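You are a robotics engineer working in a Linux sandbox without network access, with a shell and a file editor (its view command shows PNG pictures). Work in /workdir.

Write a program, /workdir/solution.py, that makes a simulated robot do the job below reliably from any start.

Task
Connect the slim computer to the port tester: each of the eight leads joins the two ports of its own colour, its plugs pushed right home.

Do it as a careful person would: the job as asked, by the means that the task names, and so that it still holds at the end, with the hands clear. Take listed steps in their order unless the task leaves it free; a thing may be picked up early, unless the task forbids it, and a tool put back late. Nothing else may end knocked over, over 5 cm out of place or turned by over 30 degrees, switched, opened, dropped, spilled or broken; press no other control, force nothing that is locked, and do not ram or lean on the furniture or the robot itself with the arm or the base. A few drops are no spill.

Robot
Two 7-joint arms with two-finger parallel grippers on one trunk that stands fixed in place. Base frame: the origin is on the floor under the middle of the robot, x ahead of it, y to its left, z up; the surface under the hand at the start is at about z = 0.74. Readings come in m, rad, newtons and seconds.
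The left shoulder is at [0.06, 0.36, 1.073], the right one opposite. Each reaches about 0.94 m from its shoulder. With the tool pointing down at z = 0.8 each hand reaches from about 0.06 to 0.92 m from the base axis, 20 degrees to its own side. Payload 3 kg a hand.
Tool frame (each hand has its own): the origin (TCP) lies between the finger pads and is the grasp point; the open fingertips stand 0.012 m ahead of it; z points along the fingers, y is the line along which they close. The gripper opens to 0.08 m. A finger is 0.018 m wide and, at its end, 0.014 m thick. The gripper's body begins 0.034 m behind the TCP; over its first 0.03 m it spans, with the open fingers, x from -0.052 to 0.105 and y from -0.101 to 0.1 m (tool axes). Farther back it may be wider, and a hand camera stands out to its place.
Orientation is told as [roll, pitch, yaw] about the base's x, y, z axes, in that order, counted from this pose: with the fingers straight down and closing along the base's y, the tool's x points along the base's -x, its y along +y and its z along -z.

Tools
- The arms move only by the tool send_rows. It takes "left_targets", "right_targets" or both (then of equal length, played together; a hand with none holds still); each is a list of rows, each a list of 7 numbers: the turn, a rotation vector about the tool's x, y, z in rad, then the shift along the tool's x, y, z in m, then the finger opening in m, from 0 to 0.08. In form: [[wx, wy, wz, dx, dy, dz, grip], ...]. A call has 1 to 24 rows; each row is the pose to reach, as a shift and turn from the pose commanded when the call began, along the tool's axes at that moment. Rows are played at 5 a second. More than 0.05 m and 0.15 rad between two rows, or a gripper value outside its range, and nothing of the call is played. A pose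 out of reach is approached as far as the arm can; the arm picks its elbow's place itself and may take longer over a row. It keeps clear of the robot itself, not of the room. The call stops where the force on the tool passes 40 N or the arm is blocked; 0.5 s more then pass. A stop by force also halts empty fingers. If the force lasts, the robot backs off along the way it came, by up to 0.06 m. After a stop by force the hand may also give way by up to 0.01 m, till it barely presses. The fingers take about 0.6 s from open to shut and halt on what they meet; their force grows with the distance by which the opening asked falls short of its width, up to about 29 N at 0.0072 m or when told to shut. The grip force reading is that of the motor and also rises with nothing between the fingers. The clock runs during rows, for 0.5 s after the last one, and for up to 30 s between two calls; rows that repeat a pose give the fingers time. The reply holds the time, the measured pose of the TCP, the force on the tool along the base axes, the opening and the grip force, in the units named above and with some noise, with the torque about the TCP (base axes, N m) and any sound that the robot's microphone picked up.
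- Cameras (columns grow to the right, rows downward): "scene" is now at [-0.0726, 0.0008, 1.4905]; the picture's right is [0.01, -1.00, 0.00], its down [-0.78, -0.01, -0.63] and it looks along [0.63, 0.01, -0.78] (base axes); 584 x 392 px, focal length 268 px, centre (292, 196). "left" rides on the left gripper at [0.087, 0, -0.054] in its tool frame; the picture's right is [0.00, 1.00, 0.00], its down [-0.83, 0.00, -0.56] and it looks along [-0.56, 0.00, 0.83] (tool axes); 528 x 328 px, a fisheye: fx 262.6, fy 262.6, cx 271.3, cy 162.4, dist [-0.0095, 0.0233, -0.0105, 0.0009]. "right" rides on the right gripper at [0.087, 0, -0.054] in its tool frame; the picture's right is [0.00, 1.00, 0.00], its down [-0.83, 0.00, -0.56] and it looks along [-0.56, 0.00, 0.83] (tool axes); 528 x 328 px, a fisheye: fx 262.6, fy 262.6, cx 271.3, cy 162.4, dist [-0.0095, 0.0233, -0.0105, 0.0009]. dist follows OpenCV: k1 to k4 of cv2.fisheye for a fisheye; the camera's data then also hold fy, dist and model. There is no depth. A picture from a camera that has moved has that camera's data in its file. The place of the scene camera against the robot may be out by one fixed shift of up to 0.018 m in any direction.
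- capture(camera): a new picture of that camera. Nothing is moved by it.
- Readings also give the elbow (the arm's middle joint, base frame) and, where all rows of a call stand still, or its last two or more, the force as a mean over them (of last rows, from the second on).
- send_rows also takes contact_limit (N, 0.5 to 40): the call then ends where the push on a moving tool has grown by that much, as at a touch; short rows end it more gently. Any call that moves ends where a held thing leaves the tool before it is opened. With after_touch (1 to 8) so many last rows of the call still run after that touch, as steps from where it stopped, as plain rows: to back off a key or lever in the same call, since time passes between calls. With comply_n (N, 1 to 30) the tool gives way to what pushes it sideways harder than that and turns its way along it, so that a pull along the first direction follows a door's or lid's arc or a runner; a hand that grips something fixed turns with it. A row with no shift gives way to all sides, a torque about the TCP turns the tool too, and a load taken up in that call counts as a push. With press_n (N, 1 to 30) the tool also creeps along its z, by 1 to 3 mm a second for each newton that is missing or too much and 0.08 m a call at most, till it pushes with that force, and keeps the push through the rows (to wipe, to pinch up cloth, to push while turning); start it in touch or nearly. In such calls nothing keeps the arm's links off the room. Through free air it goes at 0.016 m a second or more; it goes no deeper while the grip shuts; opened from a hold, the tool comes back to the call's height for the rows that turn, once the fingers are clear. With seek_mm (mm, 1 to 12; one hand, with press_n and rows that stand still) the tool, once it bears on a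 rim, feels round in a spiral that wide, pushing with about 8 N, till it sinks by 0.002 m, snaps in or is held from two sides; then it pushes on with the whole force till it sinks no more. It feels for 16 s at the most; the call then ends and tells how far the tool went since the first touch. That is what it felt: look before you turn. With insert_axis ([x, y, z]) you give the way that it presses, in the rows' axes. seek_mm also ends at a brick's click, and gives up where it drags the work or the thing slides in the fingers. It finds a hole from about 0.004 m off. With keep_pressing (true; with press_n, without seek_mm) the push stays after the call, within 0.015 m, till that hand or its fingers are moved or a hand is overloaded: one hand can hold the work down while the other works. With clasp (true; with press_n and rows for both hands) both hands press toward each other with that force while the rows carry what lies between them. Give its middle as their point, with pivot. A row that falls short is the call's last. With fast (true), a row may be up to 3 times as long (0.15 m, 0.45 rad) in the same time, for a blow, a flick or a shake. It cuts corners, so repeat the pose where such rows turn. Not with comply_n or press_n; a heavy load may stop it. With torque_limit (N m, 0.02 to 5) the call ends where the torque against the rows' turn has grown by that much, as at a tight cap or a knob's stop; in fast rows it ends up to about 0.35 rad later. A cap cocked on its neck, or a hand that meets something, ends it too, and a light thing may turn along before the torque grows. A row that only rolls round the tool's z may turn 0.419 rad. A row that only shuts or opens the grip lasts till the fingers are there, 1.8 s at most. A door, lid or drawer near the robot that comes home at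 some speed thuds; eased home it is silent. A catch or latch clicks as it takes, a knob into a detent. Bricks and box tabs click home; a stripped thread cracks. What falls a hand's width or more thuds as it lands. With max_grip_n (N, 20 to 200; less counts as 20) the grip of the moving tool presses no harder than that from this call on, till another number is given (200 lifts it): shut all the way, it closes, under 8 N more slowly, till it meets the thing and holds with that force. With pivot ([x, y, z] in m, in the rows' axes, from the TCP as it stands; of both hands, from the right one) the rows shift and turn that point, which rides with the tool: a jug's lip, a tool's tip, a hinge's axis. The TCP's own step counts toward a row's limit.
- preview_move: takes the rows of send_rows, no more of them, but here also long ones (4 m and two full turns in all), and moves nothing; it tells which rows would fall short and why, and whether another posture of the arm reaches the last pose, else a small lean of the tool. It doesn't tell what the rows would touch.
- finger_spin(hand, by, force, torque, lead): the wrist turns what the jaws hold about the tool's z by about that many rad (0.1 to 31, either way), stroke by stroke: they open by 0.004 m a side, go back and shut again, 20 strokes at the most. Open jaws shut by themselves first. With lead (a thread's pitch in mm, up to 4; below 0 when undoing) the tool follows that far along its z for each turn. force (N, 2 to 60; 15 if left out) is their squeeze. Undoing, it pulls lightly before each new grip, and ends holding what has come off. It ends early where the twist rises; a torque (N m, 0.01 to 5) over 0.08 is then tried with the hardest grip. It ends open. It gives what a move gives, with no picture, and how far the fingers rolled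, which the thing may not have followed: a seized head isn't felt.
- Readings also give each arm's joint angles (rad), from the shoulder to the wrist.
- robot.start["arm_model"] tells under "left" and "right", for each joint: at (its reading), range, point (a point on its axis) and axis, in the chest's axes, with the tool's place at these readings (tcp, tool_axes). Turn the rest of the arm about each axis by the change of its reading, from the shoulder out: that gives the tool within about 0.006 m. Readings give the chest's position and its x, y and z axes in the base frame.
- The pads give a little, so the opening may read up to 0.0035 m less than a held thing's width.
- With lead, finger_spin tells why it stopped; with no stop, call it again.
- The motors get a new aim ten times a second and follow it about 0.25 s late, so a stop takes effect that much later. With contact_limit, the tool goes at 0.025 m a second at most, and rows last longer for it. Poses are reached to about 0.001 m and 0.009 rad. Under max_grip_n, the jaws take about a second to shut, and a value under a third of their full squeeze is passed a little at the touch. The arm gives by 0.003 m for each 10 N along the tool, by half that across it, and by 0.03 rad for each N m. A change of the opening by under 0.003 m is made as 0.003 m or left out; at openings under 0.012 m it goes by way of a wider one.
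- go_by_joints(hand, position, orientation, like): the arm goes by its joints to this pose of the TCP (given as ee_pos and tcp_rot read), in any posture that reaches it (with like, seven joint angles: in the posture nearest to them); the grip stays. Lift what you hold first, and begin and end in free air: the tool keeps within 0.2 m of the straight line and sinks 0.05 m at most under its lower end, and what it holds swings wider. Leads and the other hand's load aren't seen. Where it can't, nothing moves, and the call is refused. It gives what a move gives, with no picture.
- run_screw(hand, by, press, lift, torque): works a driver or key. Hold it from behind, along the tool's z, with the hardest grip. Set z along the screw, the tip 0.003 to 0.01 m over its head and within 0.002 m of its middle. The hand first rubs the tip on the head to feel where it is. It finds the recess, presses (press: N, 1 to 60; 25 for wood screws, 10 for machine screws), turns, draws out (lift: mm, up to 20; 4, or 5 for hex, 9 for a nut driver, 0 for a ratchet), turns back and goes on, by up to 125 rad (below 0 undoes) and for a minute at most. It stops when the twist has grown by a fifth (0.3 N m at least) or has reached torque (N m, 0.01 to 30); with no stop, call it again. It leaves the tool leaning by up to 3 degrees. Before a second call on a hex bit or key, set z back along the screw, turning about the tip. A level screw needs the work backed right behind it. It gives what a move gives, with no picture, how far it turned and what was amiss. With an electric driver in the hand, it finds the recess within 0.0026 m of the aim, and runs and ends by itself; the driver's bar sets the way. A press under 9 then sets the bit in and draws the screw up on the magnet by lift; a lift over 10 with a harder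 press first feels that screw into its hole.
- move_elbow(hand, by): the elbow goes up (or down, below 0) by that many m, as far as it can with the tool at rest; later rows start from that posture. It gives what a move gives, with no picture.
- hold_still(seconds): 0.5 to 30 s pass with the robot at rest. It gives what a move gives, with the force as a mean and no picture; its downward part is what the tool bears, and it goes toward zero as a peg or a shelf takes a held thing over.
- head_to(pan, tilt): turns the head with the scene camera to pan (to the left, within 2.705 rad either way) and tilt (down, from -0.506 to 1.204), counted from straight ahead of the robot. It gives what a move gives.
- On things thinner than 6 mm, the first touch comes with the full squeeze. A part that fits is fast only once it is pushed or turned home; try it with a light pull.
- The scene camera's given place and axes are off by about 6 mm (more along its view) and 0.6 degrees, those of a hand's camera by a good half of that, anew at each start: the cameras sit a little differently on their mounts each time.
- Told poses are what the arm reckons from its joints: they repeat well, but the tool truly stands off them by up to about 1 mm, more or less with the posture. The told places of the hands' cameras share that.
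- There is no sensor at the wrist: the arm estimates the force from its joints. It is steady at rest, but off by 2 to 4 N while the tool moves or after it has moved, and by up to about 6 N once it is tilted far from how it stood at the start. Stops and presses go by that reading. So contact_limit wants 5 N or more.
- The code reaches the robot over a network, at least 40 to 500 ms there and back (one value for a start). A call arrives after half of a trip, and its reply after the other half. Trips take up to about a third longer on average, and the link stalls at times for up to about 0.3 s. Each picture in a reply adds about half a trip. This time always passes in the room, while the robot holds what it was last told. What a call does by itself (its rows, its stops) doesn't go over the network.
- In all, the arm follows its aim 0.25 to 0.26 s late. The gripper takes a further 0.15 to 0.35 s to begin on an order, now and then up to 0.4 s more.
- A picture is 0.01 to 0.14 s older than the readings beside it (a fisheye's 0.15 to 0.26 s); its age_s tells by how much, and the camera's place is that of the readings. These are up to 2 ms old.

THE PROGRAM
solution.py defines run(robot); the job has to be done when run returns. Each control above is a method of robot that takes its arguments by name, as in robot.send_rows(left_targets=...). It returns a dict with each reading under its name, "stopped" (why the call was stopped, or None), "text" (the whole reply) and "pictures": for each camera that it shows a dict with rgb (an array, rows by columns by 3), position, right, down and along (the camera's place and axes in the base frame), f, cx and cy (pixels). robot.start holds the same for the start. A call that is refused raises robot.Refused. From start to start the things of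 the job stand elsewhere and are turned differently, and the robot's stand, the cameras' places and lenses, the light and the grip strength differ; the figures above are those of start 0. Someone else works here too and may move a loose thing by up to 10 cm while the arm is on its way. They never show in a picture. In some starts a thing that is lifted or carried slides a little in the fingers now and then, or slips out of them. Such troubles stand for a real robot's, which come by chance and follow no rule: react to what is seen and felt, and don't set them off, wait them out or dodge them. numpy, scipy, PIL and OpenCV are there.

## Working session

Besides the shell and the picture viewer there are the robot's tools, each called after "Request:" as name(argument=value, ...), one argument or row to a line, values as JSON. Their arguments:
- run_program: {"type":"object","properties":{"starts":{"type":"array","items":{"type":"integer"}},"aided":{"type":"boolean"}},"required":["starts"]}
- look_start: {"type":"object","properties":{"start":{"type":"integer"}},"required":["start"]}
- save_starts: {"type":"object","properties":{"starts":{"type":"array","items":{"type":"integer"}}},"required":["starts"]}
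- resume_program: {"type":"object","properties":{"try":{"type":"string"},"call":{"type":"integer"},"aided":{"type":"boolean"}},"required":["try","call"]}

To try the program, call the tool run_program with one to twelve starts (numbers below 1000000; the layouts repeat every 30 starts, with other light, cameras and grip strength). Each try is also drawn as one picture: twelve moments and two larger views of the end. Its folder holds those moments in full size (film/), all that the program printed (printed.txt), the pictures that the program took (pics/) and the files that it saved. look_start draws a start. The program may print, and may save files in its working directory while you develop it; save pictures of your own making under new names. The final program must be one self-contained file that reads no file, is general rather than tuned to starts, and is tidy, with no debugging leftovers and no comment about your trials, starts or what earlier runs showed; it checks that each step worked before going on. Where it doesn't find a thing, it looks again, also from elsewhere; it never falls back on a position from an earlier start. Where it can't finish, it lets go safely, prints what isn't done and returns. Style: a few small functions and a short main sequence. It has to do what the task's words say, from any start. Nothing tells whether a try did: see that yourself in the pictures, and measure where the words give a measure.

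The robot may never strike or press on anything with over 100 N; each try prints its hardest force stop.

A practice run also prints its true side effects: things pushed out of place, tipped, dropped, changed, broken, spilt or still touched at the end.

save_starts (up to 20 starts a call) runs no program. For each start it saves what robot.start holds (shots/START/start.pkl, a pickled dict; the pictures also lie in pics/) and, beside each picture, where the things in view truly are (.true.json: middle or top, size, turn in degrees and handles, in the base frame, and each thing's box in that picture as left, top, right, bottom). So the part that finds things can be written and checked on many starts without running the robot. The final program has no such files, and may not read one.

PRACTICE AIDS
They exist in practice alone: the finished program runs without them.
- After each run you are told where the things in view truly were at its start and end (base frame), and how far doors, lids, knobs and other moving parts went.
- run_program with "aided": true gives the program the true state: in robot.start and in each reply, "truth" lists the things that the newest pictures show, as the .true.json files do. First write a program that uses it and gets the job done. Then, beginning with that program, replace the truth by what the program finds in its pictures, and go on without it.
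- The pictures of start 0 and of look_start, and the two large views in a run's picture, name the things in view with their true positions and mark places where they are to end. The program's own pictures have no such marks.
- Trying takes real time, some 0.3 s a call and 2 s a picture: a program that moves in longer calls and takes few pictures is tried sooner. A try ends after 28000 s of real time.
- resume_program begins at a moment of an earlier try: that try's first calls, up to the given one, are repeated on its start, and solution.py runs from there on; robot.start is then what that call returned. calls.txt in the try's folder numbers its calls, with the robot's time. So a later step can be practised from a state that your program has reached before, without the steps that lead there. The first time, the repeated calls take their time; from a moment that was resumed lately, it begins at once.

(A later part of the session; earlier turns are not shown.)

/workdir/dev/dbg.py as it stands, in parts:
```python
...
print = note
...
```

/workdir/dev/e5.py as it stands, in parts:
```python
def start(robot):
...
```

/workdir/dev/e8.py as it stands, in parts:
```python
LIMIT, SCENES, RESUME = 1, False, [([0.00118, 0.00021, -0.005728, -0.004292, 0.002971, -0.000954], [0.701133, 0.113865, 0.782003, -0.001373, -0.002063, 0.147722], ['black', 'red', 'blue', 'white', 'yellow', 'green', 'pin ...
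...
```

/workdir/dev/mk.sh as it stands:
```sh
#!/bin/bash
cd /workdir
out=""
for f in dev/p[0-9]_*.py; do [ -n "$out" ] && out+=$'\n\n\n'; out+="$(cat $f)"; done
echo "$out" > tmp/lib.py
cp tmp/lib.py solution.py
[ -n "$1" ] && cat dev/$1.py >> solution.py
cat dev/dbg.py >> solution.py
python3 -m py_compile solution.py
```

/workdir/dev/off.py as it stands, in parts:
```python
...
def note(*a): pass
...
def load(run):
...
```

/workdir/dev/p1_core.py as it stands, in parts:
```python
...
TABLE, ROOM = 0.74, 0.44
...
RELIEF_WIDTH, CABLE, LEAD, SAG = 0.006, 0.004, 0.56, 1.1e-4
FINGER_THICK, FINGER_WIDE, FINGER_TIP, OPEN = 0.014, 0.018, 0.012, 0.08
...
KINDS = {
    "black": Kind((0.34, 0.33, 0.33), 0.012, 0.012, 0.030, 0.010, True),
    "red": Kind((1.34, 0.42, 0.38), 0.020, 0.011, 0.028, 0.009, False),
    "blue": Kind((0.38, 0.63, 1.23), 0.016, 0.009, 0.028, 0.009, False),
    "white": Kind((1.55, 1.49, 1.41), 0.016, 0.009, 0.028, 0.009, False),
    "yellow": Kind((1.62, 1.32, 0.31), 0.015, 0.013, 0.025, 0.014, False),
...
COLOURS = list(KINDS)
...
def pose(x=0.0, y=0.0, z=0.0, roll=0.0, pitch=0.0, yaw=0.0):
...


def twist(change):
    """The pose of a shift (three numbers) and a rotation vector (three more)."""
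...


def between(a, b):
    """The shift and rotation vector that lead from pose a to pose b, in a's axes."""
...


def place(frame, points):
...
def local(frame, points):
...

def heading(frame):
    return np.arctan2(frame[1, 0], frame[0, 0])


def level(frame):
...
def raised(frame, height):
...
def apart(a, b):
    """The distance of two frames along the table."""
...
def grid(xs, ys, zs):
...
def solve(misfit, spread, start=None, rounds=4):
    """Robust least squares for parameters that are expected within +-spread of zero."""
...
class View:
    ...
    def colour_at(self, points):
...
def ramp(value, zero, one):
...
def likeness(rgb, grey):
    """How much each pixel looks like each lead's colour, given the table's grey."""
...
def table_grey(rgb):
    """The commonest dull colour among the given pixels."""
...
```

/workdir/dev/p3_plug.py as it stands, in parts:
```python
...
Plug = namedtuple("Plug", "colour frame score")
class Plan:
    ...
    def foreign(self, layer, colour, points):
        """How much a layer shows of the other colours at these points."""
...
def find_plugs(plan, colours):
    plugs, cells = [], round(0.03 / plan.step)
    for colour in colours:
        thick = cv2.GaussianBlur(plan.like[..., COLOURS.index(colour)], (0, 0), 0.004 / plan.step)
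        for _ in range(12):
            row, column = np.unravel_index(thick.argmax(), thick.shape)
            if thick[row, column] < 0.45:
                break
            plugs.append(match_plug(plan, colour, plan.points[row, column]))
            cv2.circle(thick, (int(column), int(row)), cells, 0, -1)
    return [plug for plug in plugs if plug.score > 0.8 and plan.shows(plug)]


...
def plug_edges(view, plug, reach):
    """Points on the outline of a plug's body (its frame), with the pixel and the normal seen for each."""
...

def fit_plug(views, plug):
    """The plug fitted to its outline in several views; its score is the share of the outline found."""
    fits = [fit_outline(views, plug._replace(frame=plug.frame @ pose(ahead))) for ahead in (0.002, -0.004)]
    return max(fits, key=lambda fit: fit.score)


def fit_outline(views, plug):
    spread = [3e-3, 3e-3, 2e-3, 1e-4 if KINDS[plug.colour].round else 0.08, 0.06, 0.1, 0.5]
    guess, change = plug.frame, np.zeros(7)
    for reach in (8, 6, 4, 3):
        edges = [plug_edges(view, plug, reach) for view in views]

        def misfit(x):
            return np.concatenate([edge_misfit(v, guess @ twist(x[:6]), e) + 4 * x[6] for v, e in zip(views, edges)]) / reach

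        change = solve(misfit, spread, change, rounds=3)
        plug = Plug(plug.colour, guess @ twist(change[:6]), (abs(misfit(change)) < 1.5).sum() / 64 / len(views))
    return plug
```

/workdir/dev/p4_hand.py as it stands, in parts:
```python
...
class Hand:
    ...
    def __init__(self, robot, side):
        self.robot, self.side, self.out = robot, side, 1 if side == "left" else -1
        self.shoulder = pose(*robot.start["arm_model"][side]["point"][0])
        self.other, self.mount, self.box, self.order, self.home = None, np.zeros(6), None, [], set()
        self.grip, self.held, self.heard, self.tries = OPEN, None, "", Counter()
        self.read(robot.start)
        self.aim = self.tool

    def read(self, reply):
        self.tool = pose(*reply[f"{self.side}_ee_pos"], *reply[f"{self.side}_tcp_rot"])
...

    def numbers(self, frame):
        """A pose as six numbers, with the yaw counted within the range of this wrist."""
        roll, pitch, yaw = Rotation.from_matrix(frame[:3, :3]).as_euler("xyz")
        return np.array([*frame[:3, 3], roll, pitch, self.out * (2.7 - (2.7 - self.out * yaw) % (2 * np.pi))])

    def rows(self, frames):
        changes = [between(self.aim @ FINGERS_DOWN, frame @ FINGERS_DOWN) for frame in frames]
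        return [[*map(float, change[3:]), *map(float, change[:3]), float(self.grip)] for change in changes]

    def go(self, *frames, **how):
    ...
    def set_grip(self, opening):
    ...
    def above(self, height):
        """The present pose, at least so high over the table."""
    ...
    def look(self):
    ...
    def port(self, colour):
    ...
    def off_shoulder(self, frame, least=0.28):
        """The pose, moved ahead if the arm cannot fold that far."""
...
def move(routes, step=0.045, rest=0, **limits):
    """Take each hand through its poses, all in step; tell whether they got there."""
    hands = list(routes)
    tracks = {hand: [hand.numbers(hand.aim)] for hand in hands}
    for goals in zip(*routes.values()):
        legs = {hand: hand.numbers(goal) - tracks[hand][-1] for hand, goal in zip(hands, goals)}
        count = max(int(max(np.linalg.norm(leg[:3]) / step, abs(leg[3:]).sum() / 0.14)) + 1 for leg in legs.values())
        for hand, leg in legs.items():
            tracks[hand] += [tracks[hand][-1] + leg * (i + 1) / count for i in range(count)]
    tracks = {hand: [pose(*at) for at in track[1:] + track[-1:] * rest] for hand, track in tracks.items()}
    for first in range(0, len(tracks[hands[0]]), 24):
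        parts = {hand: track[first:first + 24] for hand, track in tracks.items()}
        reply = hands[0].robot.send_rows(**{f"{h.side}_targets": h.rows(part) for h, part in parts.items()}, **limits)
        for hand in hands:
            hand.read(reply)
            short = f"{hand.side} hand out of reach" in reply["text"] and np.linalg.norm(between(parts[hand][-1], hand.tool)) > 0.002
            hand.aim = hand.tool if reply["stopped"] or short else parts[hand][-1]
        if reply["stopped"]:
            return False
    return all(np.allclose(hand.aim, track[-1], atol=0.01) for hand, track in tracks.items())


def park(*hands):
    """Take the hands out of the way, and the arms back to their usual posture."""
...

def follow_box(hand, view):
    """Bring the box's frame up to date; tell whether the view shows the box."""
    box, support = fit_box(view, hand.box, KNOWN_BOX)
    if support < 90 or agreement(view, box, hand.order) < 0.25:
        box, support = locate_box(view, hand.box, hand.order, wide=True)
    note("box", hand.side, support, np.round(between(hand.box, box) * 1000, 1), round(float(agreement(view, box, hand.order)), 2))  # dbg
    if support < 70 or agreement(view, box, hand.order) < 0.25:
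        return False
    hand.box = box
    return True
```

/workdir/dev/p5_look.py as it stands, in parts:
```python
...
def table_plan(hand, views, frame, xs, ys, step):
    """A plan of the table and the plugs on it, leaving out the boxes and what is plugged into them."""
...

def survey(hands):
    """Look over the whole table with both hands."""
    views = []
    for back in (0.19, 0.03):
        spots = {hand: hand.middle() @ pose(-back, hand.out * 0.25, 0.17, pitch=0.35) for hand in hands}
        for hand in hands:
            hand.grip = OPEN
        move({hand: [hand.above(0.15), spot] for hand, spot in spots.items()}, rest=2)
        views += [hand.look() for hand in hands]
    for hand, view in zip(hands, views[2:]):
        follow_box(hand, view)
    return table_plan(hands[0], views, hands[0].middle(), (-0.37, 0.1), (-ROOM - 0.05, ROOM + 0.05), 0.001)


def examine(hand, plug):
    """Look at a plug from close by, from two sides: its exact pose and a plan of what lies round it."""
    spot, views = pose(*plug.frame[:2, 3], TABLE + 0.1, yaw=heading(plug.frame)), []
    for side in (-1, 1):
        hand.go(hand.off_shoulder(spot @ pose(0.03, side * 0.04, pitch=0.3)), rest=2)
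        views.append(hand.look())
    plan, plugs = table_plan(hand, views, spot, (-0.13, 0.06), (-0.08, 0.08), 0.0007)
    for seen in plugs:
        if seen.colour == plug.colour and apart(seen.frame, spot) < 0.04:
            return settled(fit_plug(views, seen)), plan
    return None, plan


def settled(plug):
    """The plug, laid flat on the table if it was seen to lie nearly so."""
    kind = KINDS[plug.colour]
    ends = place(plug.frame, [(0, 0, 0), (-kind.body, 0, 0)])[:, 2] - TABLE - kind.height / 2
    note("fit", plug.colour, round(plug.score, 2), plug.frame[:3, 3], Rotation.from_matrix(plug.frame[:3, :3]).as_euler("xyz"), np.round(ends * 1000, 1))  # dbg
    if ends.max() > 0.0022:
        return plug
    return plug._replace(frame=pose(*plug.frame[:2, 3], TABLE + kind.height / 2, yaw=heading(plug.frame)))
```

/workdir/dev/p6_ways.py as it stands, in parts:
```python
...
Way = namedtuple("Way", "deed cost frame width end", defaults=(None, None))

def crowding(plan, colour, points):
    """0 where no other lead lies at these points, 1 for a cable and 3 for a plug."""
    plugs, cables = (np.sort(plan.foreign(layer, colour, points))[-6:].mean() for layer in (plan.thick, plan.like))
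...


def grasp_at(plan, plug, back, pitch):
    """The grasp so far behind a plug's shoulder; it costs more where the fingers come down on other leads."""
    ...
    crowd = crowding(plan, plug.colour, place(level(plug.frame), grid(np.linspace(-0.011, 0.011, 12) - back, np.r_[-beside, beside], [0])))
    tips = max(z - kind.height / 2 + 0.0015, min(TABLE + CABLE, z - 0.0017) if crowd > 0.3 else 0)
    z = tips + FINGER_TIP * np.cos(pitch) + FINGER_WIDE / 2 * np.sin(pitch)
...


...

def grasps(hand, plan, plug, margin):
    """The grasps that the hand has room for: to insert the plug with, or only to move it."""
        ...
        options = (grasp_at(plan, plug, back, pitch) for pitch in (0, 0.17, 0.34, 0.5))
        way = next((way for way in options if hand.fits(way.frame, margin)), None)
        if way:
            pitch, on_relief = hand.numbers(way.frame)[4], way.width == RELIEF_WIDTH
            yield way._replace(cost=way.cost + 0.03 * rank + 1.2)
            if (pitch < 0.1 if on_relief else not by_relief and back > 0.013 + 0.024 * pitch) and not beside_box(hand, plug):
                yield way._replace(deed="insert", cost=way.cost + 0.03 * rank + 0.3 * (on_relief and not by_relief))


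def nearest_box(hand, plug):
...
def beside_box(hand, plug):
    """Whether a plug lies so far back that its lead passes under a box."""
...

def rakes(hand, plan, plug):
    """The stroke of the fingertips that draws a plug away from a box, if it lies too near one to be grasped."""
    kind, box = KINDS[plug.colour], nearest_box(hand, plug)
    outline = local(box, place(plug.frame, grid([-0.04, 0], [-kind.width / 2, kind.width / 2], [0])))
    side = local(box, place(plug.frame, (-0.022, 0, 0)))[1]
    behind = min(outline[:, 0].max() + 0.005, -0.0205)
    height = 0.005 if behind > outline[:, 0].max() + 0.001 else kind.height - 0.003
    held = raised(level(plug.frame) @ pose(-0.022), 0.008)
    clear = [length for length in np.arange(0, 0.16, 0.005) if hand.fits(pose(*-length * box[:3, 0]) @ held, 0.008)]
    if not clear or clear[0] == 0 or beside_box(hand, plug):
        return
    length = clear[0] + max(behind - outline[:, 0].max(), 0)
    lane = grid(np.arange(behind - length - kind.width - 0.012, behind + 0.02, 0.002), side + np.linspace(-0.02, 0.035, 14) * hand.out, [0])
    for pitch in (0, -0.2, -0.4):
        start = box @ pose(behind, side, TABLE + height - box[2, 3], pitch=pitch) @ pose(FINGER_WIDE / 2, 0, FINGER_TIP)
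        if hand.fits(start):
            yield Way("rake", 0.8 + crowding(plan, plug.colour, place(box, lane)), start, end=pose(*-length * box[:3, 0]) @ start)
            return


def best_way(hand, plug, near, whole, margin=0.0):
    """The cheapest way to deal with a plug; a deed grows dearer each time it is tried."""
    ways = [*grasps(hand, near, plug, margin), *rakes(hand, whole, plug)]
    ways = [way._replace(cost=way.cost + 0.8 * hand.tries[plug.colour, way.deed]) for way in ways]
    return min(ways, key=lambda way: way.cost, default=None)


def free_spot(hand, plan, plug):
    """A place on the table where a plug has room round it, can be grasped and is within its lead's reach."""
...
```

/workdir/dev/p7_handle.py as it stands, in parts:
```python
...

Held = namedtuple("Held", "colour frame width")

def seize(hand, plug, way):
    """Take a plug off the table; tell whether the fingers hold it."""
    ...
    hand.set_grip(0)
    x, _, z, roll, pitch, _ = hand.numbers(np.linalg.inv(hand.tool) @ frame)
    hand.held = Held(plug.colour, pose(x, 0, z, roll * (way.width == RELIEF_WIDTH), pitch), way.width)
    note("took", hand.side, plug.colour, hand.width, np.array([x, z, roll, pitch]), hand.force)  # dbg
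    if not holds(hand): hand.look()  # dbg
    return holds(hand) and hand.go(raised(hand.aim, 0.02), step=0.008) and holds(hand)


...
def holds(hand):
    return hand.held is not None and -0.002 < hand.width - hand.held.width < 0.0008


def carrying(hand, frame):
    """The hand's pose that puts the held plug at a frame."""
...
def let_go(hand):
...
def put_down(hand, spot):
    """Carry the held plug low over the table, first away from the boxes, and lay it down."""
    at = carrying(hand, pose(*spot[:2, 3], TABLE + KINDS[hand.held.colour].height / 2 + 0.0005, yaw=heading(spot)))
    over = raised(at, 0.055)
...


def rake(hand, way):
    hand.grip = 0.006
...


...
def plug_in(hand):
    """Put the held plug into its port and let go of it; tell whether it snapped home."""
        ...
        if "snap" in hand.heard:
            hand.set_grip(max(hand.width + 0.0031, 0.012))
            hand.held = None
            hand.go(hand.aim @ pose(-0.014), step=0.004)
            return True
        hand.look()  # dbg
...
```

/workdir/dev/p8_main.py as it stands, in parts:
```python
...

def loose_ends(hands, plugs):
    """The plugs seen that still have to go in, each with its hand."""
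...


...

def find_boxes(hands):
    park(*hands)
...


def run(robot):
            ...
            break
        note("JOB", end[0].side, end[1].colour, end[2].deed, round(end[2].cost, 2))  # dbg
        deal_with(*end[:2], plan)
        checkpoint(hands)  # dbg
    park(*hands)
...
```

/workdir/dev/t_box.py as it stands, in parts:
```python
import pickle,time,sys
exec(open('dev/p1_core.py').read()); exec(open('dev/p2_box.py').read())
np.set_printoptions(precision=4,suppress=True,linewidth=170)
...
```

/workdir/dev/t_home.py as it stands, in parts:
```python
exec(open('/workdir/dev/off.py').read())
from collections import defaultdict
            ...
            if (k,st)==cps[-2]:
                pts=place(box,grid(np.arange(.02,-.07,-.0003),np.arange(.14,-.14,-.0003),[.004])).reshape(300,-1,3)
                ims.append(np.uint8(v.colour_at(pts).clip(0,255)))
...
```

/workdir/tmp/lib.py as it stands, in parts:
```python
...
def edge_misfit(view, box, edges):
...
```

View /workdir/tmp/a.png

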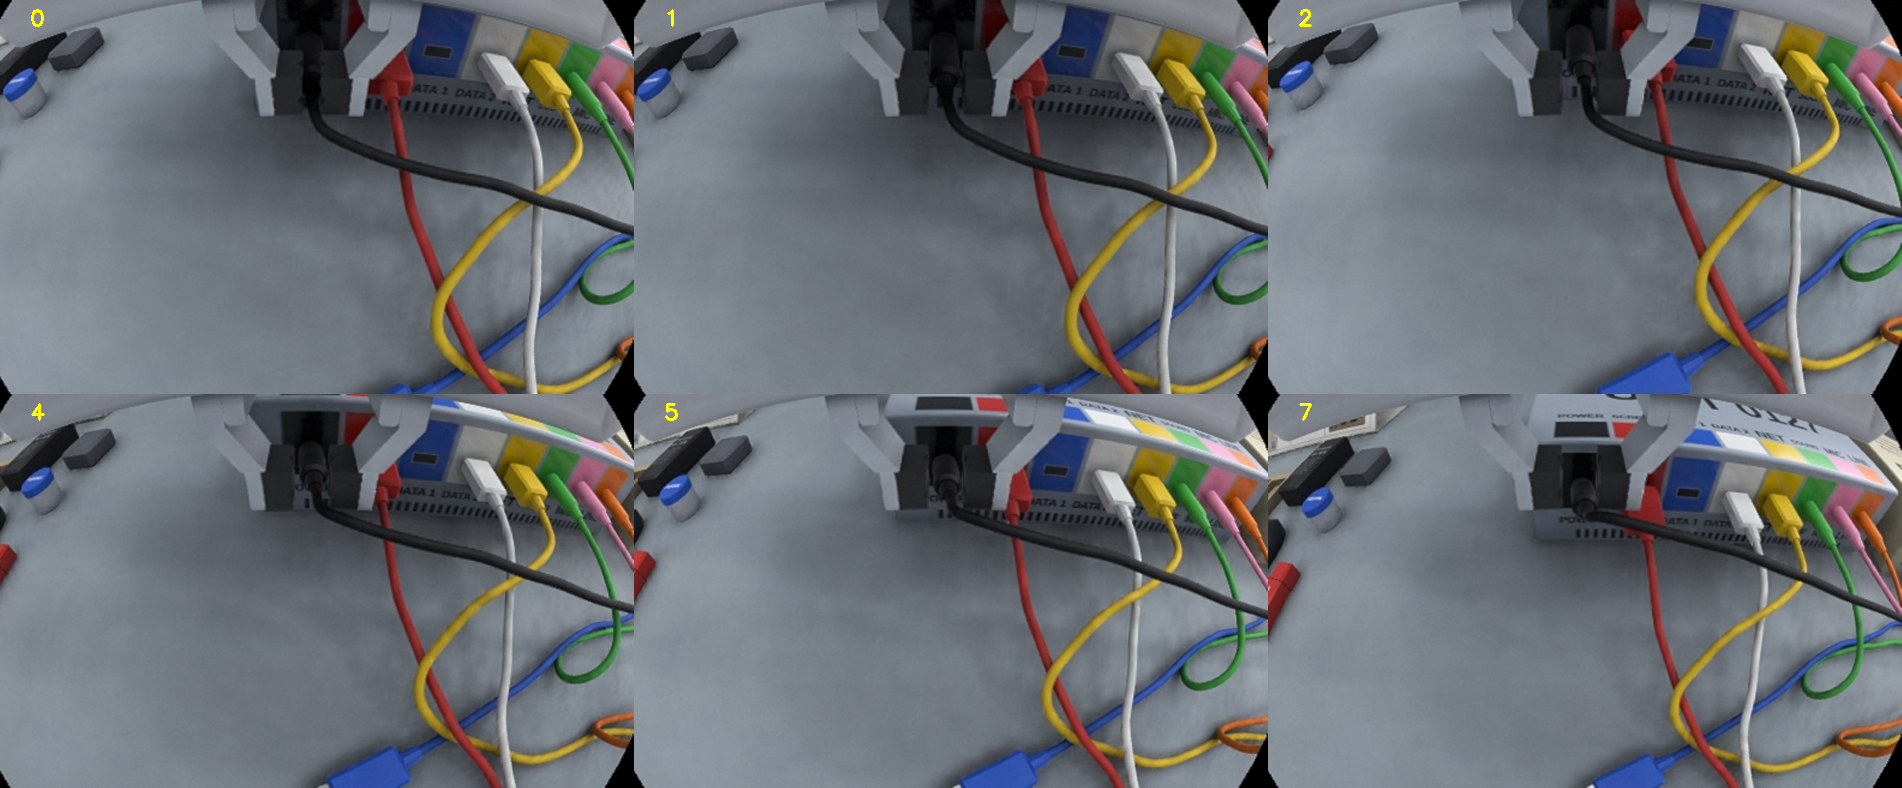

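```bash
cd /workdir; sed -i 's/np.arange(.02,-.07,-.0003)/np.linspace(.02,-.07,300)/' dev/t_home.py; python3 dev/t_home.py 018_start60 018_start66; python3 -c "
import pickle;d=pickle.load(open('shots/0/start.pkl','rb'));print(d['arm_model']['right']['range'][-1])"
```

```text
('black', False) 46 [0. 0. 0.] 0.3 [0.607 0.633 0.644]
('black', True) 50 [0.51  0.592 0.708] 1.0 [1. 1. 1.]
('blue', False) 36 [0. 0. 0.] 0.0 [0.    0.    0.196]
('blue', True) 60 [0. 0. 0.] 1.0 [1. 1. 1.]
('green', False) 47 [0. 0. 0.] 0.0 [0.005 0.013 0.058]
('green', True) 49 [0. 1. 1.] 1.0 [1. 1. 1.]
('orange', False) 35 [0. 0. 0.] 0.0 [0.145 0.526 0.575]
('orange', True) 61 [0.896 1.    1.   ] 1.0 [1. 1. 1.]
('pink', False) 32 [0. 0. 0.] 0.0 [0. 0. 0.]
('pink', True) 64 [0.    0.538 0.585] 1.0 [1. 1. 1.]
('red', False) 45 [0. 0. 0.] 0.0 [0. 0. 0.]
('red', True) 51 [0.    0.    0.814] 1.0 [1. 1. 1.]
('white', False) 41 [0. 0. 0.] 0.0 [0. 0. 0.]
('white', True) 55 [0.    0.904 0.909] 1.0 [1. 1. 1.]
('yellow', False) 42 [0. 0. 0.] 0.0 [0.018 0.03  0.03 ]
('yellow', True) 54 [0. 0. 0.] 1.0 [1. 1. 1.]
[-3.64774, 2.07694]
```

View /workdir/tmp/a.png

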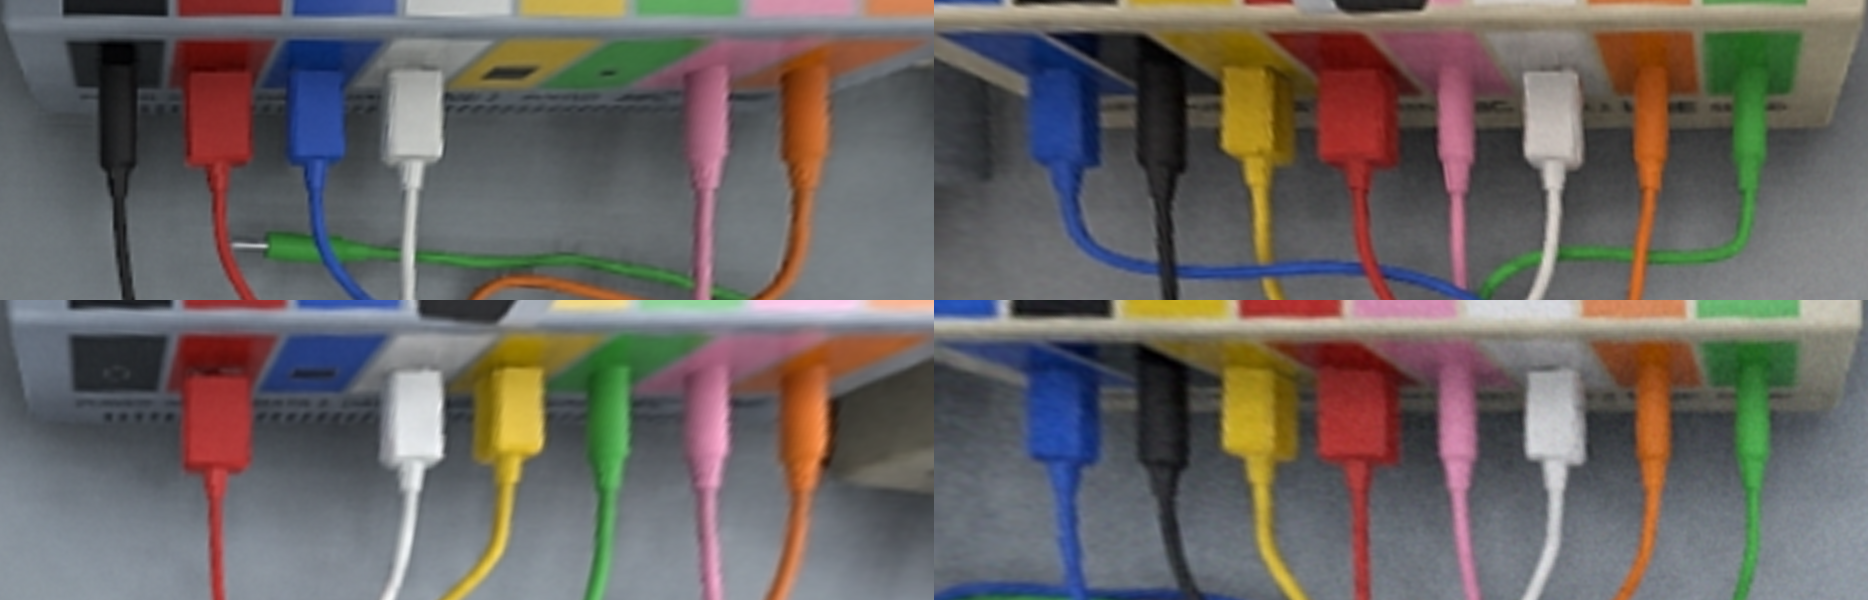

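```bash
cd /workdir; grep -E "^\[(46|224|327) .*  end" runs/018_start66/log.txt | sed -E 's/^\[([0-9]+)[^]]*\]/\1/; s/ +/ /g' | cut -c1-100
```

```text
46 end black left 1.48 [-0.241 0.271 1.66 ] insert 0.06 2.7
46 end black right 1.5 [-0.276 -0.358 -1.603] insert 0.06 -0.55
46 end red left 1.48 [-0.133 0.368 1.57 ] insert 0.0 1.92
46 end red right 1.49 [-0.214 -0.258 -1.593] insert 1.0 0.61
46 end blue left 1.49 [-0.064 0.264 1.77 ] rake 3.8 1.73
46 end blue right 1.49 [-0.043 -0.363 -1.453] insert 0.2 -1.12
46 end white left 1.42 [-0.22 0.405 1.54 ] insert 0.0 -0.96
46 end white right 1.45 [-0.257 -0.23 -1.373] insert 1.79 1.63
46 end yellow left 1.5 [-0.11 0.281 1.69 ] insert 0.0 -0.8
46 end yellow right 1.48 [-0.092 -0.343 -1.423] insert 0.0 -1.1
46 end green left 1.48 [-0.024 0.349 1.6 ] insert 0.0 -1.33
46 end green right 1.49 [-0.062 -0.277 -1.603] rake 3.8 1.68
46 end pink left 1.42 [-0.173 0.26 1.57 ] insert 0.51 -0.01
46 end pink right 1.5 [-0.245 -0.367 -1.573] insert 0.0 -0.73
46 end orange left 1.5 [-0.064 0.396 1.57 ] insert 0.0 -1.39
46 end orange right 1.5 [-0.136 -0.23 -1.593] insert 0.0 2.49
224 end black left 1.5 [-0.241 0.271 1.66 ] insert 0.12 2.76
224 end black right 1.5 [-0.275 -0.359 -1.603] insert 0.07 -0.54
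224 end red left 1.47 [-0.133 0.368 1.54 ] insert 0.0 1.93
224 end red right 1.47 [-0.214 -0.258 -1.593] insert 1.21 0.82
224 end blue left 1.48 [-0.089 0.249 1.74 ] rake 3.8 1.87
224 end white left 1.47 [-0.221 0.402 1.57 ] insert 0.0 -0.95
224 end white right 1.46 [-0.256 -0.227 -1.343] insert 2.58 2.43
224 end yellow left 1.5 [-0.112 0.269 1.66 ] move 1.38 -0.56
224 end green right 1.5 [-0.118 -0.262 -1.823] move 1.58 -0.31
224 end pink left 1.48 [-0.173 0.26 1.6 ] insert 0.51 -0.01
224 end pink right 1.5 [-0.244 -0.366 -1.573] insert 0.0 -0.73
224 end orange right 1.5 [-0.148 -0.218 -1.623] insert 0.0 -0.43
327 end black left 1.5 [-0.243 0.259 1.54 ] insert 0.0 2.69
327 end red left 1.48 [-0.133 0.368 1.57 ] insert 0.0 1.93
327 end red right 1.48 [-0.214 -0.258 -1.593] insert 0.21 -0.18
327 end blue left 1.49 [-0.089 0.25 1.74 ] rake 3.8 1.87
327 end white right 1.41 [-0.253 -0.223 -1.483] insert 0.0 -0.13
327 end yellow left 1.5 [-0.112 0.269 1.66 ] move 1.38 -0.56
327 end green right 1.5 [-0.118 -0.262 -1.823] move 1.58 -0.31
327 end pink left 1.46 [-0.177 0.25 1.6 ] insert 0.0 -0.47
327 end orange right 1.41 [-0.149 -0.219 -1.653] move 1.35 0.92
```

```bash
cd /workdir; mkdir -p old/v2; cp dev/p[0-9]_*.py old/v2/; cat > dev/ed.py <<'E'
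def sub(path, *pairs):
    p='/workdir/dev/'+path; s=open(p).read()
    for a,b in zip(pairs[::2],pairs[1::2]):
        assert s.count(a)==1,(path,s.count(a),a[:60])
        s=s.replace(a,b)
    open(p,'w').write(s)
def cut(path, first, until, new):
    p='/workdir/dev/'+path; s=open(p).read()
    assert s.count(first)==1,(path,s.count(first),first)
    a=s.index(first); b=s.index(until,a+1) if until else len(s)
    open(p,'w').write(s[:a]+new+s[b:])
E
python3 - <<'E'
import sys; sys.path.insert(0,'/workdir/dev')
from ed import *
sub('p1_core.py','''def heading(frame):''','''def angles(frame):
    return Rotation.from_matrix(frame[:3, :3]).as_euler("xyz")


def heading(frame):''')
# wrist
cut('p4_hand.py','    def numbers(self','    def rows(','''    def numbers(self, frame, last_yaw=0.0):
        """A pose as six numbers, with the yaw counted so that the wrist gets there from the last one."""
        roll, pitch, yaw = angles(frame)
        ahead, aside = frame[:2, 3] - self.shoulder[:2, 3]
        yaws = yaw + 2 * np.pi * np.arange(-1, 2)
        strain = np.maximum(abs(self.out * (yaws - np.arctan2(aside, ahead)) + 0.6) - 2.9, 0)
        return np.array([*frame[:3, 3], roll, pitch, yaws[np.argmin(abs(yaws - last_yaw) + 12 * strain)]])

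''')
sub('p4_hand.py','self.aim = self.tool\n\n    def read','self.aim, self.yaw = self.tool, heading(self.tool)\n\n    def read',
'''    tracks = {hand: [hand.numbers(hand.aim)] for hand in hands}
    for goals in zip(*routes.values()):
        legs = {hand: hand.numbers(goal) - tracks[hand][-1] for hand, goal in zip(hands, goals)}''',
'''    tracks = {hand: [np.r_[hand.aim[:3, 3], angles(hand.aim)[:2], hand.yaw]] for hand in hands}
    for goals in zip(*routes.values()):
        legs = {hand: hand.numbers(goal, tracks[hand][-1][5]) - tracks[hand][-1] for hand, goal in zip(hands, goals)}''',
'''    tracks = {hand: [pose(*at) for at in track[1:] + track[-1:] * rest] for hand, track in tracks.items()}
''','''    tracks = {hand: track[1:] + track[-1:] * rest for hand, track in tracks.items()}
''',
'''        parts = {hand: track[first:first + 24] for hand, track in tracks.items()}''',
'''        parts = {hand: [pose(*at) for at in track[first:first + 24]] for hand, track in tracks.items()}''',
'''else parts[hand][-1]
''','''else parts[hand][-1]
            hand.yaw = np.unwrap([hand.yaw, *map(heading, parts[hand]), heading(hand.aim)])[-1]
''',
'np.allclose(hand.aim, track[-1], atol=0.01)','np.allclose(hand.aim, pose(*track[-1]), atol=0.01)',
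'''            hand.aim = hand.tool


def study''','''            hand.aim, hand.yaw = hand.tool, heading(hand.tool)


def study''')
# plug fit with the on-edge guess
cut('p3_plug.py','def fit_plug(',None,'''def fit_plug(views, plug):
    """The plug, flat or on its edge, fitted to its outline in several views; its score is the share of the outline found."""
    kind = KINDS[plug.colour]
    guesses = [pose(0.002), pose(-0.004)] + [pose(z=(kind.width - kind.height) / 2, roll=np.pi / 2)] * (not kind.round)
    return max((fit_outline(views, plug._replace(frame=plug.frame @ guess)) for guess in guesses), key=lambda fit: fit.score)


def fit_outline(views, plug):
    spread = [3e-3, 3e-3, 2e-3, 1e-4 if KINDS[plug.colour].round else 0.08, 0.06, 0.1, 0.5]
    guess, change = plug.frame, np.zeros(7)
    for reach in (8, 6, 4, 3):
        edges = [plug_edges(view, plug, reach) for view in views]

        def misfit(x):
            return np.concatenate([edge_misfit(v, guess @ twist(x[:6]), e) + 4 * (x[6] - 0.45) for v, e in zip(views, edges)]) / reach

        change = solve(misfit, spread, change, rounds=3)
        found = (abs(misfit(change)) < 1.5).sum() / 64 / len(views)
        plug = Plug(plug.colour, guess @ twist(change[:6]), found - 0.1 * abs(change[6]))
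    return plug


def on_edge(plug):
    return abs(plug.frame[2, 1]) > 0.7


def standing_height(plug):
    return KINDS[plug.colour].width if on_edge(plug) else KINDS[plug.colour].height
''')
sub('p3_plug.py','if plug.score > 0.8 and','if plug.score > 0.6 and')
cut('p5_look.py','def examine(',None,'''def examine(hand, plug):
    """Look at a plug from close by, from two sides: its exact pose and a plan of what lies round it."""
    spot, views = pose(*plug.frame[:2, 3], TABLE + 0.1, yaw=heading(plug.frame)), []
    for side in (-1, 1):
        hand.go(hand.off_shoulder(spot @ pose(0.03, side * 0.06, pitch=0.3)), rest=2)
        views.append(hand.look())
    plan, plugs = table_plan(hand, views, spot, (-0.13, 0.06), (-0.08, 0.08), 0.0007)
    for seen in plugs:
        if seen.colour == plug.colour and apart(seen.frame, spot) < 0.045:
            return settled(fit_plug(views, seen), plan), plan
    return None, plan


def settled(plug, plan):
    """The plug, laid level on the table unless it is seen to rest on something."""
    kind, half = KINDS[plug.colour], standing_height(plug) / 2
    ends = place(plug.frame, [(0, 0, 0), (-kind.body, 0, 0)])[:, 2] - TABLE - half
    beneath = place(level(plug.frame), grid(np.arange(-0.055, kind.tip, 0.002), np.linspace(-1, 1, 12) * (kind.width / 2 + 0.003), [0]))
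    note("fit", plug.colour, round(plug.score, 2), plug.frame[:3, 3], angles(plug.frame), round(crowding(plan, plug.colour, beneath), 1), np.round(ends * 1000, 1))  # dbg
    if ends.max() > (0.002 if crowding(plan, plug.colour, beneath) > 0.3 else 0.005):
        return plug
    return plug._replace(frame=pose(*plug.frame[:2, 3], TABLE + half, roll=on_edge(plug) * np.pi / 2, yaw=heading(plug.frame)))


def crowding(plan, colour, points):
    """0 where no other lead lies at these points, 1 for a cable and 3 for a plug."""
    plugs, cables = (np.sort(plan.foreign(layer, colour, points))[-6:].mean() for layer in (plan.thick, plan.like))
    return float(2 * ramp(plugs, 0.25, 0.6) + ramp(cables, 0.25, 0.6))
''')
sub('p5_look.py','''        follow_box(hand, view)
''','''        if follow_box(hand, view):
            hand.home -= {colour for colour in hand.home if port_is_empty(hand, view, colour)}
''','''def survey(hands):''','''def port_is_empty(hand, view, colour):
    kind = KINDS[colour]
    back = grid(np.linspace(0.003 - kind.body, -0.01, 4), [-0.002, 0, 0.002], [kind.height / 2 - 0.002])
    grey = table_grey(view.rgb[20:200]) * (0.8 if colour == "black" else 1)
    seen = likeness(view.colour_at(place(hand.port(colour), back)), grey)[:, COLOURS.index(colour)].mean()
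    if seen < 0.6: note("EMPTY?", hand.side, colour, seen)  # dbg
    return seen < 0.25


def survey(hands):''')
cut('p6_ways.py','def crowding(','def grasp_at','')
sub('p6_ways.py','tips = max(z - kind.height / 2','tips = max(z - standing_height(plug) / 2',
'hand.numbers(way.frame)[4]','angles(way.frame)[1]',
'+ 0.3 * (on_relief and not by_relief))','+ 0.3 * (on_relief and not by_relief) + 2.5 * on_edge(plug))',
'yield way._replace(cost=way.cost + 0.03 * rank + 1.2)','yield way._replace(cost=way.cost + 0.03 * rank + 1.2 + on_relief)')
cut('p6_ways.py','def rakes(','def free_spot','''def rakes(hand, plan, plug):
    """The strokes of the fingertips that draw a plug away from a box, if it lies too near one to be grasped."""
    kind, box = KINDS[plug.colour], nearest_box(hand, plug)
    held = pose(*place(plug.frame, (-0.03, 0, 0))[:2], TABLE + 0.0135, yaw=heading(plug.frame))
    clear = [length for length in np.arange(0, 0.16, 0.005) if hand.fits(pose(*-length * box[:3, 0]) @ held, 0.004)]
    if not clear or clear[0] == 0 or beside_box(hand, plug):
        return
    far_side = local(box, place(plug.frame, grid([-0.036, 0], [-kind.width / 2, kind.width / 2], [0])))[:, 0].max()
    ahead, side, _ = local(box, place(plug.frame, (-0.02, 0, 0)))
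    lane = grid(np.arange(ahead - clear[0] - 0.035, far_side + 0.025, 0.002), side + np.linspace(-0.02, 0.035, 14) * hand.out, [0])
    crowd, on_top = crowding(plan, plug.colour, place(box, lane)), standing_height(plug) - 0.002
    for cost, near_edge, height in ((0.8, far_side + 0.004, 0.005), (1.0, far_side + 0.001, 0.005), (1.3, ahead - 0.003, on_top),
                                    (1.4, ahead - 0.009, on_top), (1.5, ahead - 0.014, on_top)):
        starts = (box @ pose(near_edge, side, TABLE + height - box[2, 3], pitch=pitch) @ pose(FINGER_WIDE / 2, 0, FINGER_TIP) for pitch in (0, -0.2, -0.4))
        start = next(filter(hand.fits, starts), None)
        if start is not None:
            yield Way("rake", cost + crowd, start, end=pose(*-(clear[0] + 0.022) * box[:3, 0]) @ start)


def best_way(hand, plug, near, whole, barred=False):
    """The cheapest way to deal with a plug; a deed grows dearer each time it is tried."""
    ways = [way for way in (*grasps(hand, near, plug), *rakes(hand, whole, plug)) if not (barred and way.deed == "insert")]
    ways = [way._replace(cost=way.cost + 0.8 * hand.tries[plug.colour, way.deed]) for way in ways]
    return min(ways, key=lambda way: way.cost, default=None)


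''')
sub('p6_ways.py','def grasps(hand, plan, plug, margin):','def grasps(hand, plan, plug):','if hand.fits(way.frame, margin))','if hand.fits(way.frame))')
cut('p6_ways.py','def free_spot(',None,'''def free_spot(hand, plan, plug, other_end):
    """A place on the table where a plug has room round it, can be grasped and is within its lead's reach."""
    spots = place(hand.middle(), grid(np.arange(-0.29, -0.035, 0.005), hand.out * np.arange(0.1, 0.4, 0.01), [0]))
    facing = pose(yaw=heading(hand.middle()) + hand.out * np.pi / 2)
    worth = -0.05 * np.linalg.norm(spots - plug.frame[:3, 3], axis=1)
    for layer, enough, length in ((plan.like, 0.03, 0.04), (plan.thick, 0.04, 0.04), (plan.thick, 0.015, 0.14)):
        taken = (np.delete(layer, COLOURS.index(plug.colour), -1).max(-1) > 0.4) | (plan.seen == 0)
        room = cv2.distanceTransform(np.uint8(~taken), cv2.DIST_L2, 3) * plan.step
        worth += plan.read(room, spots[:, None] + place(facing, grid(-np.arange(0, length + 0.01, 0.02), [0], [0]))).min(1).clip(0, enough)
    slack = LEAD - 0.03 if plug.colour in hand.other.home else LEAD + 0.05
    worth -= 0.5 * (np.linalg.norm(spots - other_end[:3, 3], axis=1) - slack).clip(0)
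    spots = (pose(*spot) @ facing for spot in spots[np.argsort(-worth)])
    return next((spot for spot in spots if hand.fits(spot @ pose(-0.035, 0, 0.013), 0.012)), plug.frame)
''')
sub('p7_handle.py','Held = namedtuple("Held", "colour frame width")','Held = namedtuple("Held", "colour frame width square")',
'''    x, _, z, roll, pitch, _ = hand.numbers(np.linalg.inv(hand.tool) @ frame)
    hand.held = Held(plug.colour, pose(x, 0, z, roll * (way.width == RELIEF_WIDTH), pitch), way.width)
''','''    frame = np.linalg.inv(hand.tool) @ frame
    (x, _, z), (roll, pitch, _) = frame[:3, 3], angles(frame)
    square = -0.0018 < hand.width - way.width < 0.0008
    hand.held = Held(plug.colour, pose(x, 0, z, roll * (way.width == RELIEF_WIDTH), pitch), hand.width, square)
''',
'if not holds(hand): hand.look()  # dbg','if not square: hand.look()  # dbg',
'''    return hand.held is not None and -0.002 < hand.width - hand.held.width < 0.0008''',
'''    return hand.held is not None and hand.width > 0.0045 and abs(hand.width - hand.held.width) < 0.0015''',
'''TABLE + KINDS[hand.held.colour].height / 2 + 0.0005, yaw''','''TABLE + (kind.height if hand.held.square else kind.width) / 2 + 0.0005, yaw''',
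'''    at = carrying(hand, pose(*spot''','''    kind = KINDS[hand.held.colour]
    at = carrying(hand, pose(*spot''',
'''def rake(hand, way):''','''def topple(hand, side):
    """Tip the plug that stands on its edge between the fingers onto its face, by a rising stroke from one side."""
    gap = (0.05 - hand.width) / 2
    hand.set_grip(0.05)
    start = pose(*hand.tool[:2, 3], TABLE + FINGER_TIP + 0.006, yaw=heading(hand.tool)) @ pose(y=side * (gap - 0.002))
    hand.go(start, start @ pose(0, side * 0.018, 0.012), step=0.003, rest=1)
    hand.look()  # dbg


def rake(hand, way):''',
'''            hand.set_grip(max(hand.width + 0.0031, 0.012))
            hand.held = None
            hand.go(hand.aim @ pose(-0.014), step=0.004)
            return True''','''            hand.set_grip(max(hand.width + 0.0031, 0.016 if hand.width < 0.007 else 0.012))
            hand.held = None
            hand.go(raised(hand.aim, 0.024), step=0.004)
            note("   off", hand.force)  # dbg
            return True''')
cut('p8_main.py','def loose_ends','def find_boxes','''End = namedtuple("End", "hand plug other_end way barred", defaults=(None, False))


def loose_ends(hands, plugs):
    """The plugs seen that still have to go in, each with its hand and the place of its lead's other end."""
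    for colour in COLOURS:
        free = [hand for hand in hands if colour not in hand.home]
        seen = [plug for plug in plugs if plug.colour == colour][:len(free)]
        seen.sort(key=lambda plug: -plug.frame[1, 3])
        if len(seen) < len(free) and seen and local(hands[0].middle(), seen[0].frame[:3, 3])[1] < 0:
            free = free[::-1]
        for hand, plug in zip(free, seen):
            others = [other.frame for other in seen if other is not plug]
            yield End(hand, plug, others[0] if others else hand.other.port(colour) @ pose(-0.05))


def next_end(hands, plan, plugs):
    """Which plug to take next: those near the boxes and the outermost early, but none whose lead would hang over a near one."""
    middle, costs = hands[0].middle(), []
    ends = [end._replace(way=best_way(end.hand, end.plug, plan, plan)) for end in loose_ends(hands, plugs)]
    near = [end for end in ends if local(middle, end.plug.frame[:3, 3])[0] > -0.145 and end.way]
    for end in ends:
        hand, plug, way = end.hand, end.plug, end.way
        ahead, side, _ = local(middle, plug.frame[:3, 3])
        way or note("  end", plug.colour, hand.side, "NO WAY", hand.numbers(plug.frame))  # dbg
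        if way is None:
            continue
        covered = [other.way.deed for other in near if other.hand is hand and other is not end
                   and hand.out * local(hand.port(plug.colour), other.plug.frame[:3, 3])[1] < 0.07]
        harm = max((0.7 if deed == "insert" else 3 for deed in covered), default=0)
        cost = (way.cost + harm * (way.deed == "insert") + 4 * max(1.1 - plug.score, 0)
                - 4 * abs(side) - 3 * ahead - 1.2 * (ahead > -0.145) - 5 * beside_box(hand, plug))
        note("  end", plug.colour, hand.side, round(plug.score, 2), np.round([ahead, side, heading(plug.frame)], 3), way.deed, round(way.cost, 2), round(cost, 2))  # dbg
        costs.append((cost, end._replace(barred=harm > 1 and way.deed != "insert")))
    return min(costs, key=lambda pair: pair[0])[1] if costs else None


def deal_with(end, plan):
    """Look closely at a plug, then insert it, or bring it to where it can be taken."""
    hand, colour = end.hand, end.plug.colour
    park(hand.other)
    plug, near = examine(hand, end.plug)
    way = plug and best_way(hand, plug, near, plan, end.barred)
    note("WAY", way and (way.deed, round(way.cost, 2), way.width, np.round(between(level(plug.frame), way.frame)[[0, 2, 4]], 4)))  # dbg
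    hand.tries.update((colour, deed) for deed in ([way.deed] if way else ["insert", "move", "rake"]))
    if way and way.deed == "rake":
        rake(hand, way)
    elif way:
        if seize(hand, plug, way) and way.deed == "insert" and hand.held.square and plug_in(hand):
            hand.home.add(colour)
            return
        if holds(hand):
            put_down(hand, free_spot(hand, plan, plug, end.other_end))
            if not hand.held.square and not KINDS[colour].round and way.width != RELIEF_WIDTH:
                topple(hand, (-1) ** hand.tries[colour, way.deed])
        let_go(hand)


''')
sub('p8_main.py','''        note("JOB", end[0].side, end[1].colour, end[2].deed, round(end[2].cost, 2))  # dbg
        deal_with(*end[:2], plan)
''','''        note("JOB", end[0].side, end[1].colour, end.way.deed, round(end.way.cost, 2))  # dbg
        deal_with(end, plan)
        end.hand.go(end.hand.above(0.13), step=0.02)
        park(end.hand)
''')
E
R=$(grep "CHECKPOINT" runs/018_start60/log.txt | grep -E "CHECKPOINT (4[2-9][0-9])" | head -3 | cut -c1-60); echo "$R"; dev/mk.sh e7; python3 - <<'E'
exec(open('/workdir/dev/off.py').read())
for run in ('018_start60','018_start66'):
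    P,fits,cps,view=load(run)
    for k,p in fits:
        if p.colour!='yellow': continue
        f=fit_plug([view(k),view(k+1)],p._replace(frame=pose(*p.frame[:2,3],TABLE+.0065,yaw=heading(p.frame)))); print(k,round(f.score,2),angles(f.frame))
E
```

```text
[430 t=588 p98] CHECKPOINT 430 [([0.001577, 0.00144, 2.8e-05
[449 t=614 p105] CHECKPOINT 449 [([0.001577, 0.00144, 2.8e-0
[484 t=664 p112] CHECKPOINT 484 [([0.001577, 0.00144, 2.8e-0
34 0.9 [-0.01   0.057 -1.527]
102 0.85 [1.599 0.089 1.637]
130 0.87 [1.579 0.07  1.537]
142 0.79 [1.583 0.06  1.62 ]
175 0.87 [1.591 0.077 1.571]
194 0.86 [1.58  0.089 1.634]
201 0.87 [1.586 0.1   1.619]
213 0.77 [-0.135  0.013  1.148]
220 0.76 [-0.123  0.004  1.155]
41 0.87 [ 0.015  0.065 -1.432]
78 0.88 [0.011 0.078 1.638]
91 0.86 [0.01  0.096 1.636]
```

```bash
cd /workdir; python3 - <<'E'
import sys; sys.path.insert(0,'/workdir/dev')
from ed import *
sub('p6_ways.py','angles(way.frame)[1], way.width','angles(way.frame)[1] - angles(plug.frame)[1], way.width',
'''            if (pitch < 0.1 if on_relief else not by_relief and back > 0.013 + 0.024 * pitch) and not beside_box(hand, plug):''',
'''            most = 0.12 if on_relief else -1 if by_relief else min((back - 0.013) / 0.024, 0.4)
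            if -0.35 < pitch < most and not beside_box(hand, plug):''')
sub('p7_handle.py','roll * (way.width == RELIEF_WIDTH), pitch)','roll * (way.width == RELIEF_WIDTH and abs(roll) < 0.3), pitch)')
E
cat > dev/res.sh <<'E'
#!/bin/bash
# res.sh RUN CALL LIMIT : build for resuming at a checkpoint
cd /workdir
R=$(grep "CHECKPOINT $2 " runs/$1/log.txt | sed "s/.*CHECKPOINT $2 //")
[ -z "$R" ] && { echo no such checkpoint; exit 1; }
printf "\n\nLIMIT, SCENES, RESUME = $3, False, %s\n" "$R" > dev/e9.py
dev/mk.sh e9
E
chmod +x dev/res.sh; dev/res.sh 018_start60 430 12; sed -n 430p runs/018_start60/calls.txt
```

```text
430 587.5 s send_rows
```

Request:
resume_program(
  try="018_start60",
  call=430,
)

```text
start 60: the program ran to its end; ended at 715 s after 85 calls; force stops 0; side effects: pt orange lead b is still touched; picture: runs/020_start60/film.png
truly, at the start (base frame, m): black test lead middle [0.322, 0.001, 0.742]; black test plug middle [0.313, 0.305, 0.746], turned 2.0 degrees; black test plug middle [0.331, -0.302, 0.746], turned -178.0 degrees; red test lead middle [0.451, 0.037, 0.744]; red test plug middle [0.428, 0.338, 0.745], turned 5.0 degrees; red test plug middle [0.49, -0.262, 0.746], turned -165.0 degrees; blue test lead middle [0.522, 0.017, 0.742]; blue test plug middle [0.509, 0.319, 0.744], turned 3.0 degrees; blue test plug middle [0.536, -0.285, 0.744], turned -177.0 degrees; white test lead middle [0.349, 0.093, 0.742]; white test plug middle [0.346, 0.395, 0.744], turned 1.0 degrees; white test plug middle [0.352, -0.21, 0.744], turned -179.0 degrees; yellow test lead middle [0.463, -0.037, 0.743]; yellow test plug middle [0.453, 0.265, 0.746], turned 3.0 degrees; yellow test plug middle [0.471, -0.339, 0.746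], turned -177.0 degrees; green test lead middle [0.572, 0.007, 0.742]
truly, at the end (base frame, m): black test lead middle [0.381, 0.044, 0.766]; black test plug middle [0.312, 0.292, 0.746], turned 1.0 degrees; black test plug middle [0.603, -0.047, 0.782], turned -96.0 degrees; red test lead middle [0.504, 0.035, 0.757]; red test plug middle [0.605, 0.259, 0.782], turned -92.0 degrees; red test plug middle [0.597, -0.107, 0.783], turned -95.0 degrees; blue test lead middle [0.535, 0.024, 0.759]; blue test plug middle [0.604, 0.229, 0.782], turned -93.0 degrees; blue test plug middle [0.607, -0.018, 0.782], turned -94.0 degrees; white test lead middle [0.424, 0.054, 0.762]; white test plug middle [0.347, 0.34, 0.744], turned 6.0 degrees; white test plug middle [0.591, -0.166, 0.782], turned -96.0 degrees; yellow test lead middle [0.474, -0.009, 0.754]; yellow test plug middle [0.492, 0.214, 0.747], turned -54.0 degrees; yellow test plug middle [0.603, -0.077, 0.782], turned -97.0 degrees; green test lead middle [0.525, -0.04, 0.753]
Traceback (most recent call last):
  File "solution.py", line 1040, in run
    try: _run(_Spy(robot))
         ~~~~^^^^^^^^^^^^^
  File "solution.py", line 998, in run
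    deal_with(end, plan)
    ~~~~~~~~~^^^^^^^^^^^
  File "solution.py", line 966, in deal_with
    if seize(hand, plug, way) and way.deed == "insert" and hand.held.square and plug_in(hand):
                                                                                ~~~~~~~^^^^^^
  File "solution.py", line 891, in plug_in
    hand.go(hand.above(0.11), raised(carrying(hand, hand.port(colour) @ pose(-0.025)), 0.065), step=0.03, rest=2)
    ~~~~~~~^^^^^^^^^^^^^^^^^^^^^^^^^^^^^^^^^^^^^^^^^^^^^^^^^^^^^^^^^^^^^^^^^^^^^^^^^^^^^^^^^^^^^^^^^^^^^^^^^^^^^^
  File "solution.py", line 502, in go
    return move({self: frames}, **how)
  File "solution.py", line 568, in move
    reply = hands[0].robot.send_rows(**{f"{h.side}_targets": h.rows(part) for h, part in parts.items()}, **limits)
  File "solution.py", line 1026, in call
    rep = f(**kw); _STATE["calls"] += 1
Refused: row 1 steps farther than a row can; nothing moved
```

```bash
cd /workdir; python3 dev/jobs.py 020_start60; grep -E "reply|fit" runs/020_start60/log.txt | cut -c1-260; python3 dev/plans.py 020_start60 sh 0.95 2
```

```text
== 020_start60
6 p4 Lyel insert 0.0: fit0.85 move(1.2 b20) w12.5 put
33 p12 Lpin insert 1.0: fit0.79 insert(1.0 b21) <stopped in row 7 (left hand): the force on the tool changed by as much> w8.6 OK0.6
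   63 off [-1.4 0.1 0.2]
71 p19 Rora insert 1.0: fit0.83 up[0.8, 2.4] insert(1.0 b21) <right hand out of reach, approached as far as the arm can: row 4 (row > w8.8 <right hand out of reach, approached as far as the arm can: row 2 (row >
[11 t=604 p6] fit yellow 0.85 [0.4646 0.2642 0.7459] [1.5684 0.0529 1.636 ] 0.2 [-1.6 -0.3]
[38 t=646 p14] fit pink 0.79 [0.3804 0.2287 0.7439] [-0.0002  0.0062  1.6043] 0.6 [-1.1 -0.9]
[42 t=653 p14]    reply: stopped in row 7 (left hand): the force on the tool changed by as much as was asked; the commanded pose now lies on the row's line, as far along as the tool got
[58 t=672 p15]    reply: heard: snap
[77 t=702 p21] fit orange 0.83 [ 0.3621 -0.1021  0.7458] [ 0.0029  0.0642 -2.5144] 1.0 [0.8 2.4]
[78 t=706 p21]    reply: right hand out of reach, approached as far as the arm can: row 4 (row 4: joint 5, 6 at its end (1 is at the shoulder); short by 0.004 m and 0.017 rad)
[84 t=715 p21]    reply: right hand out of reach, approached as far as the arm can: row 2 (row 2: joint 3, 5, 6 at its end (1 is at the shoulder); short by 0.009 m and 0.0 rad)
```

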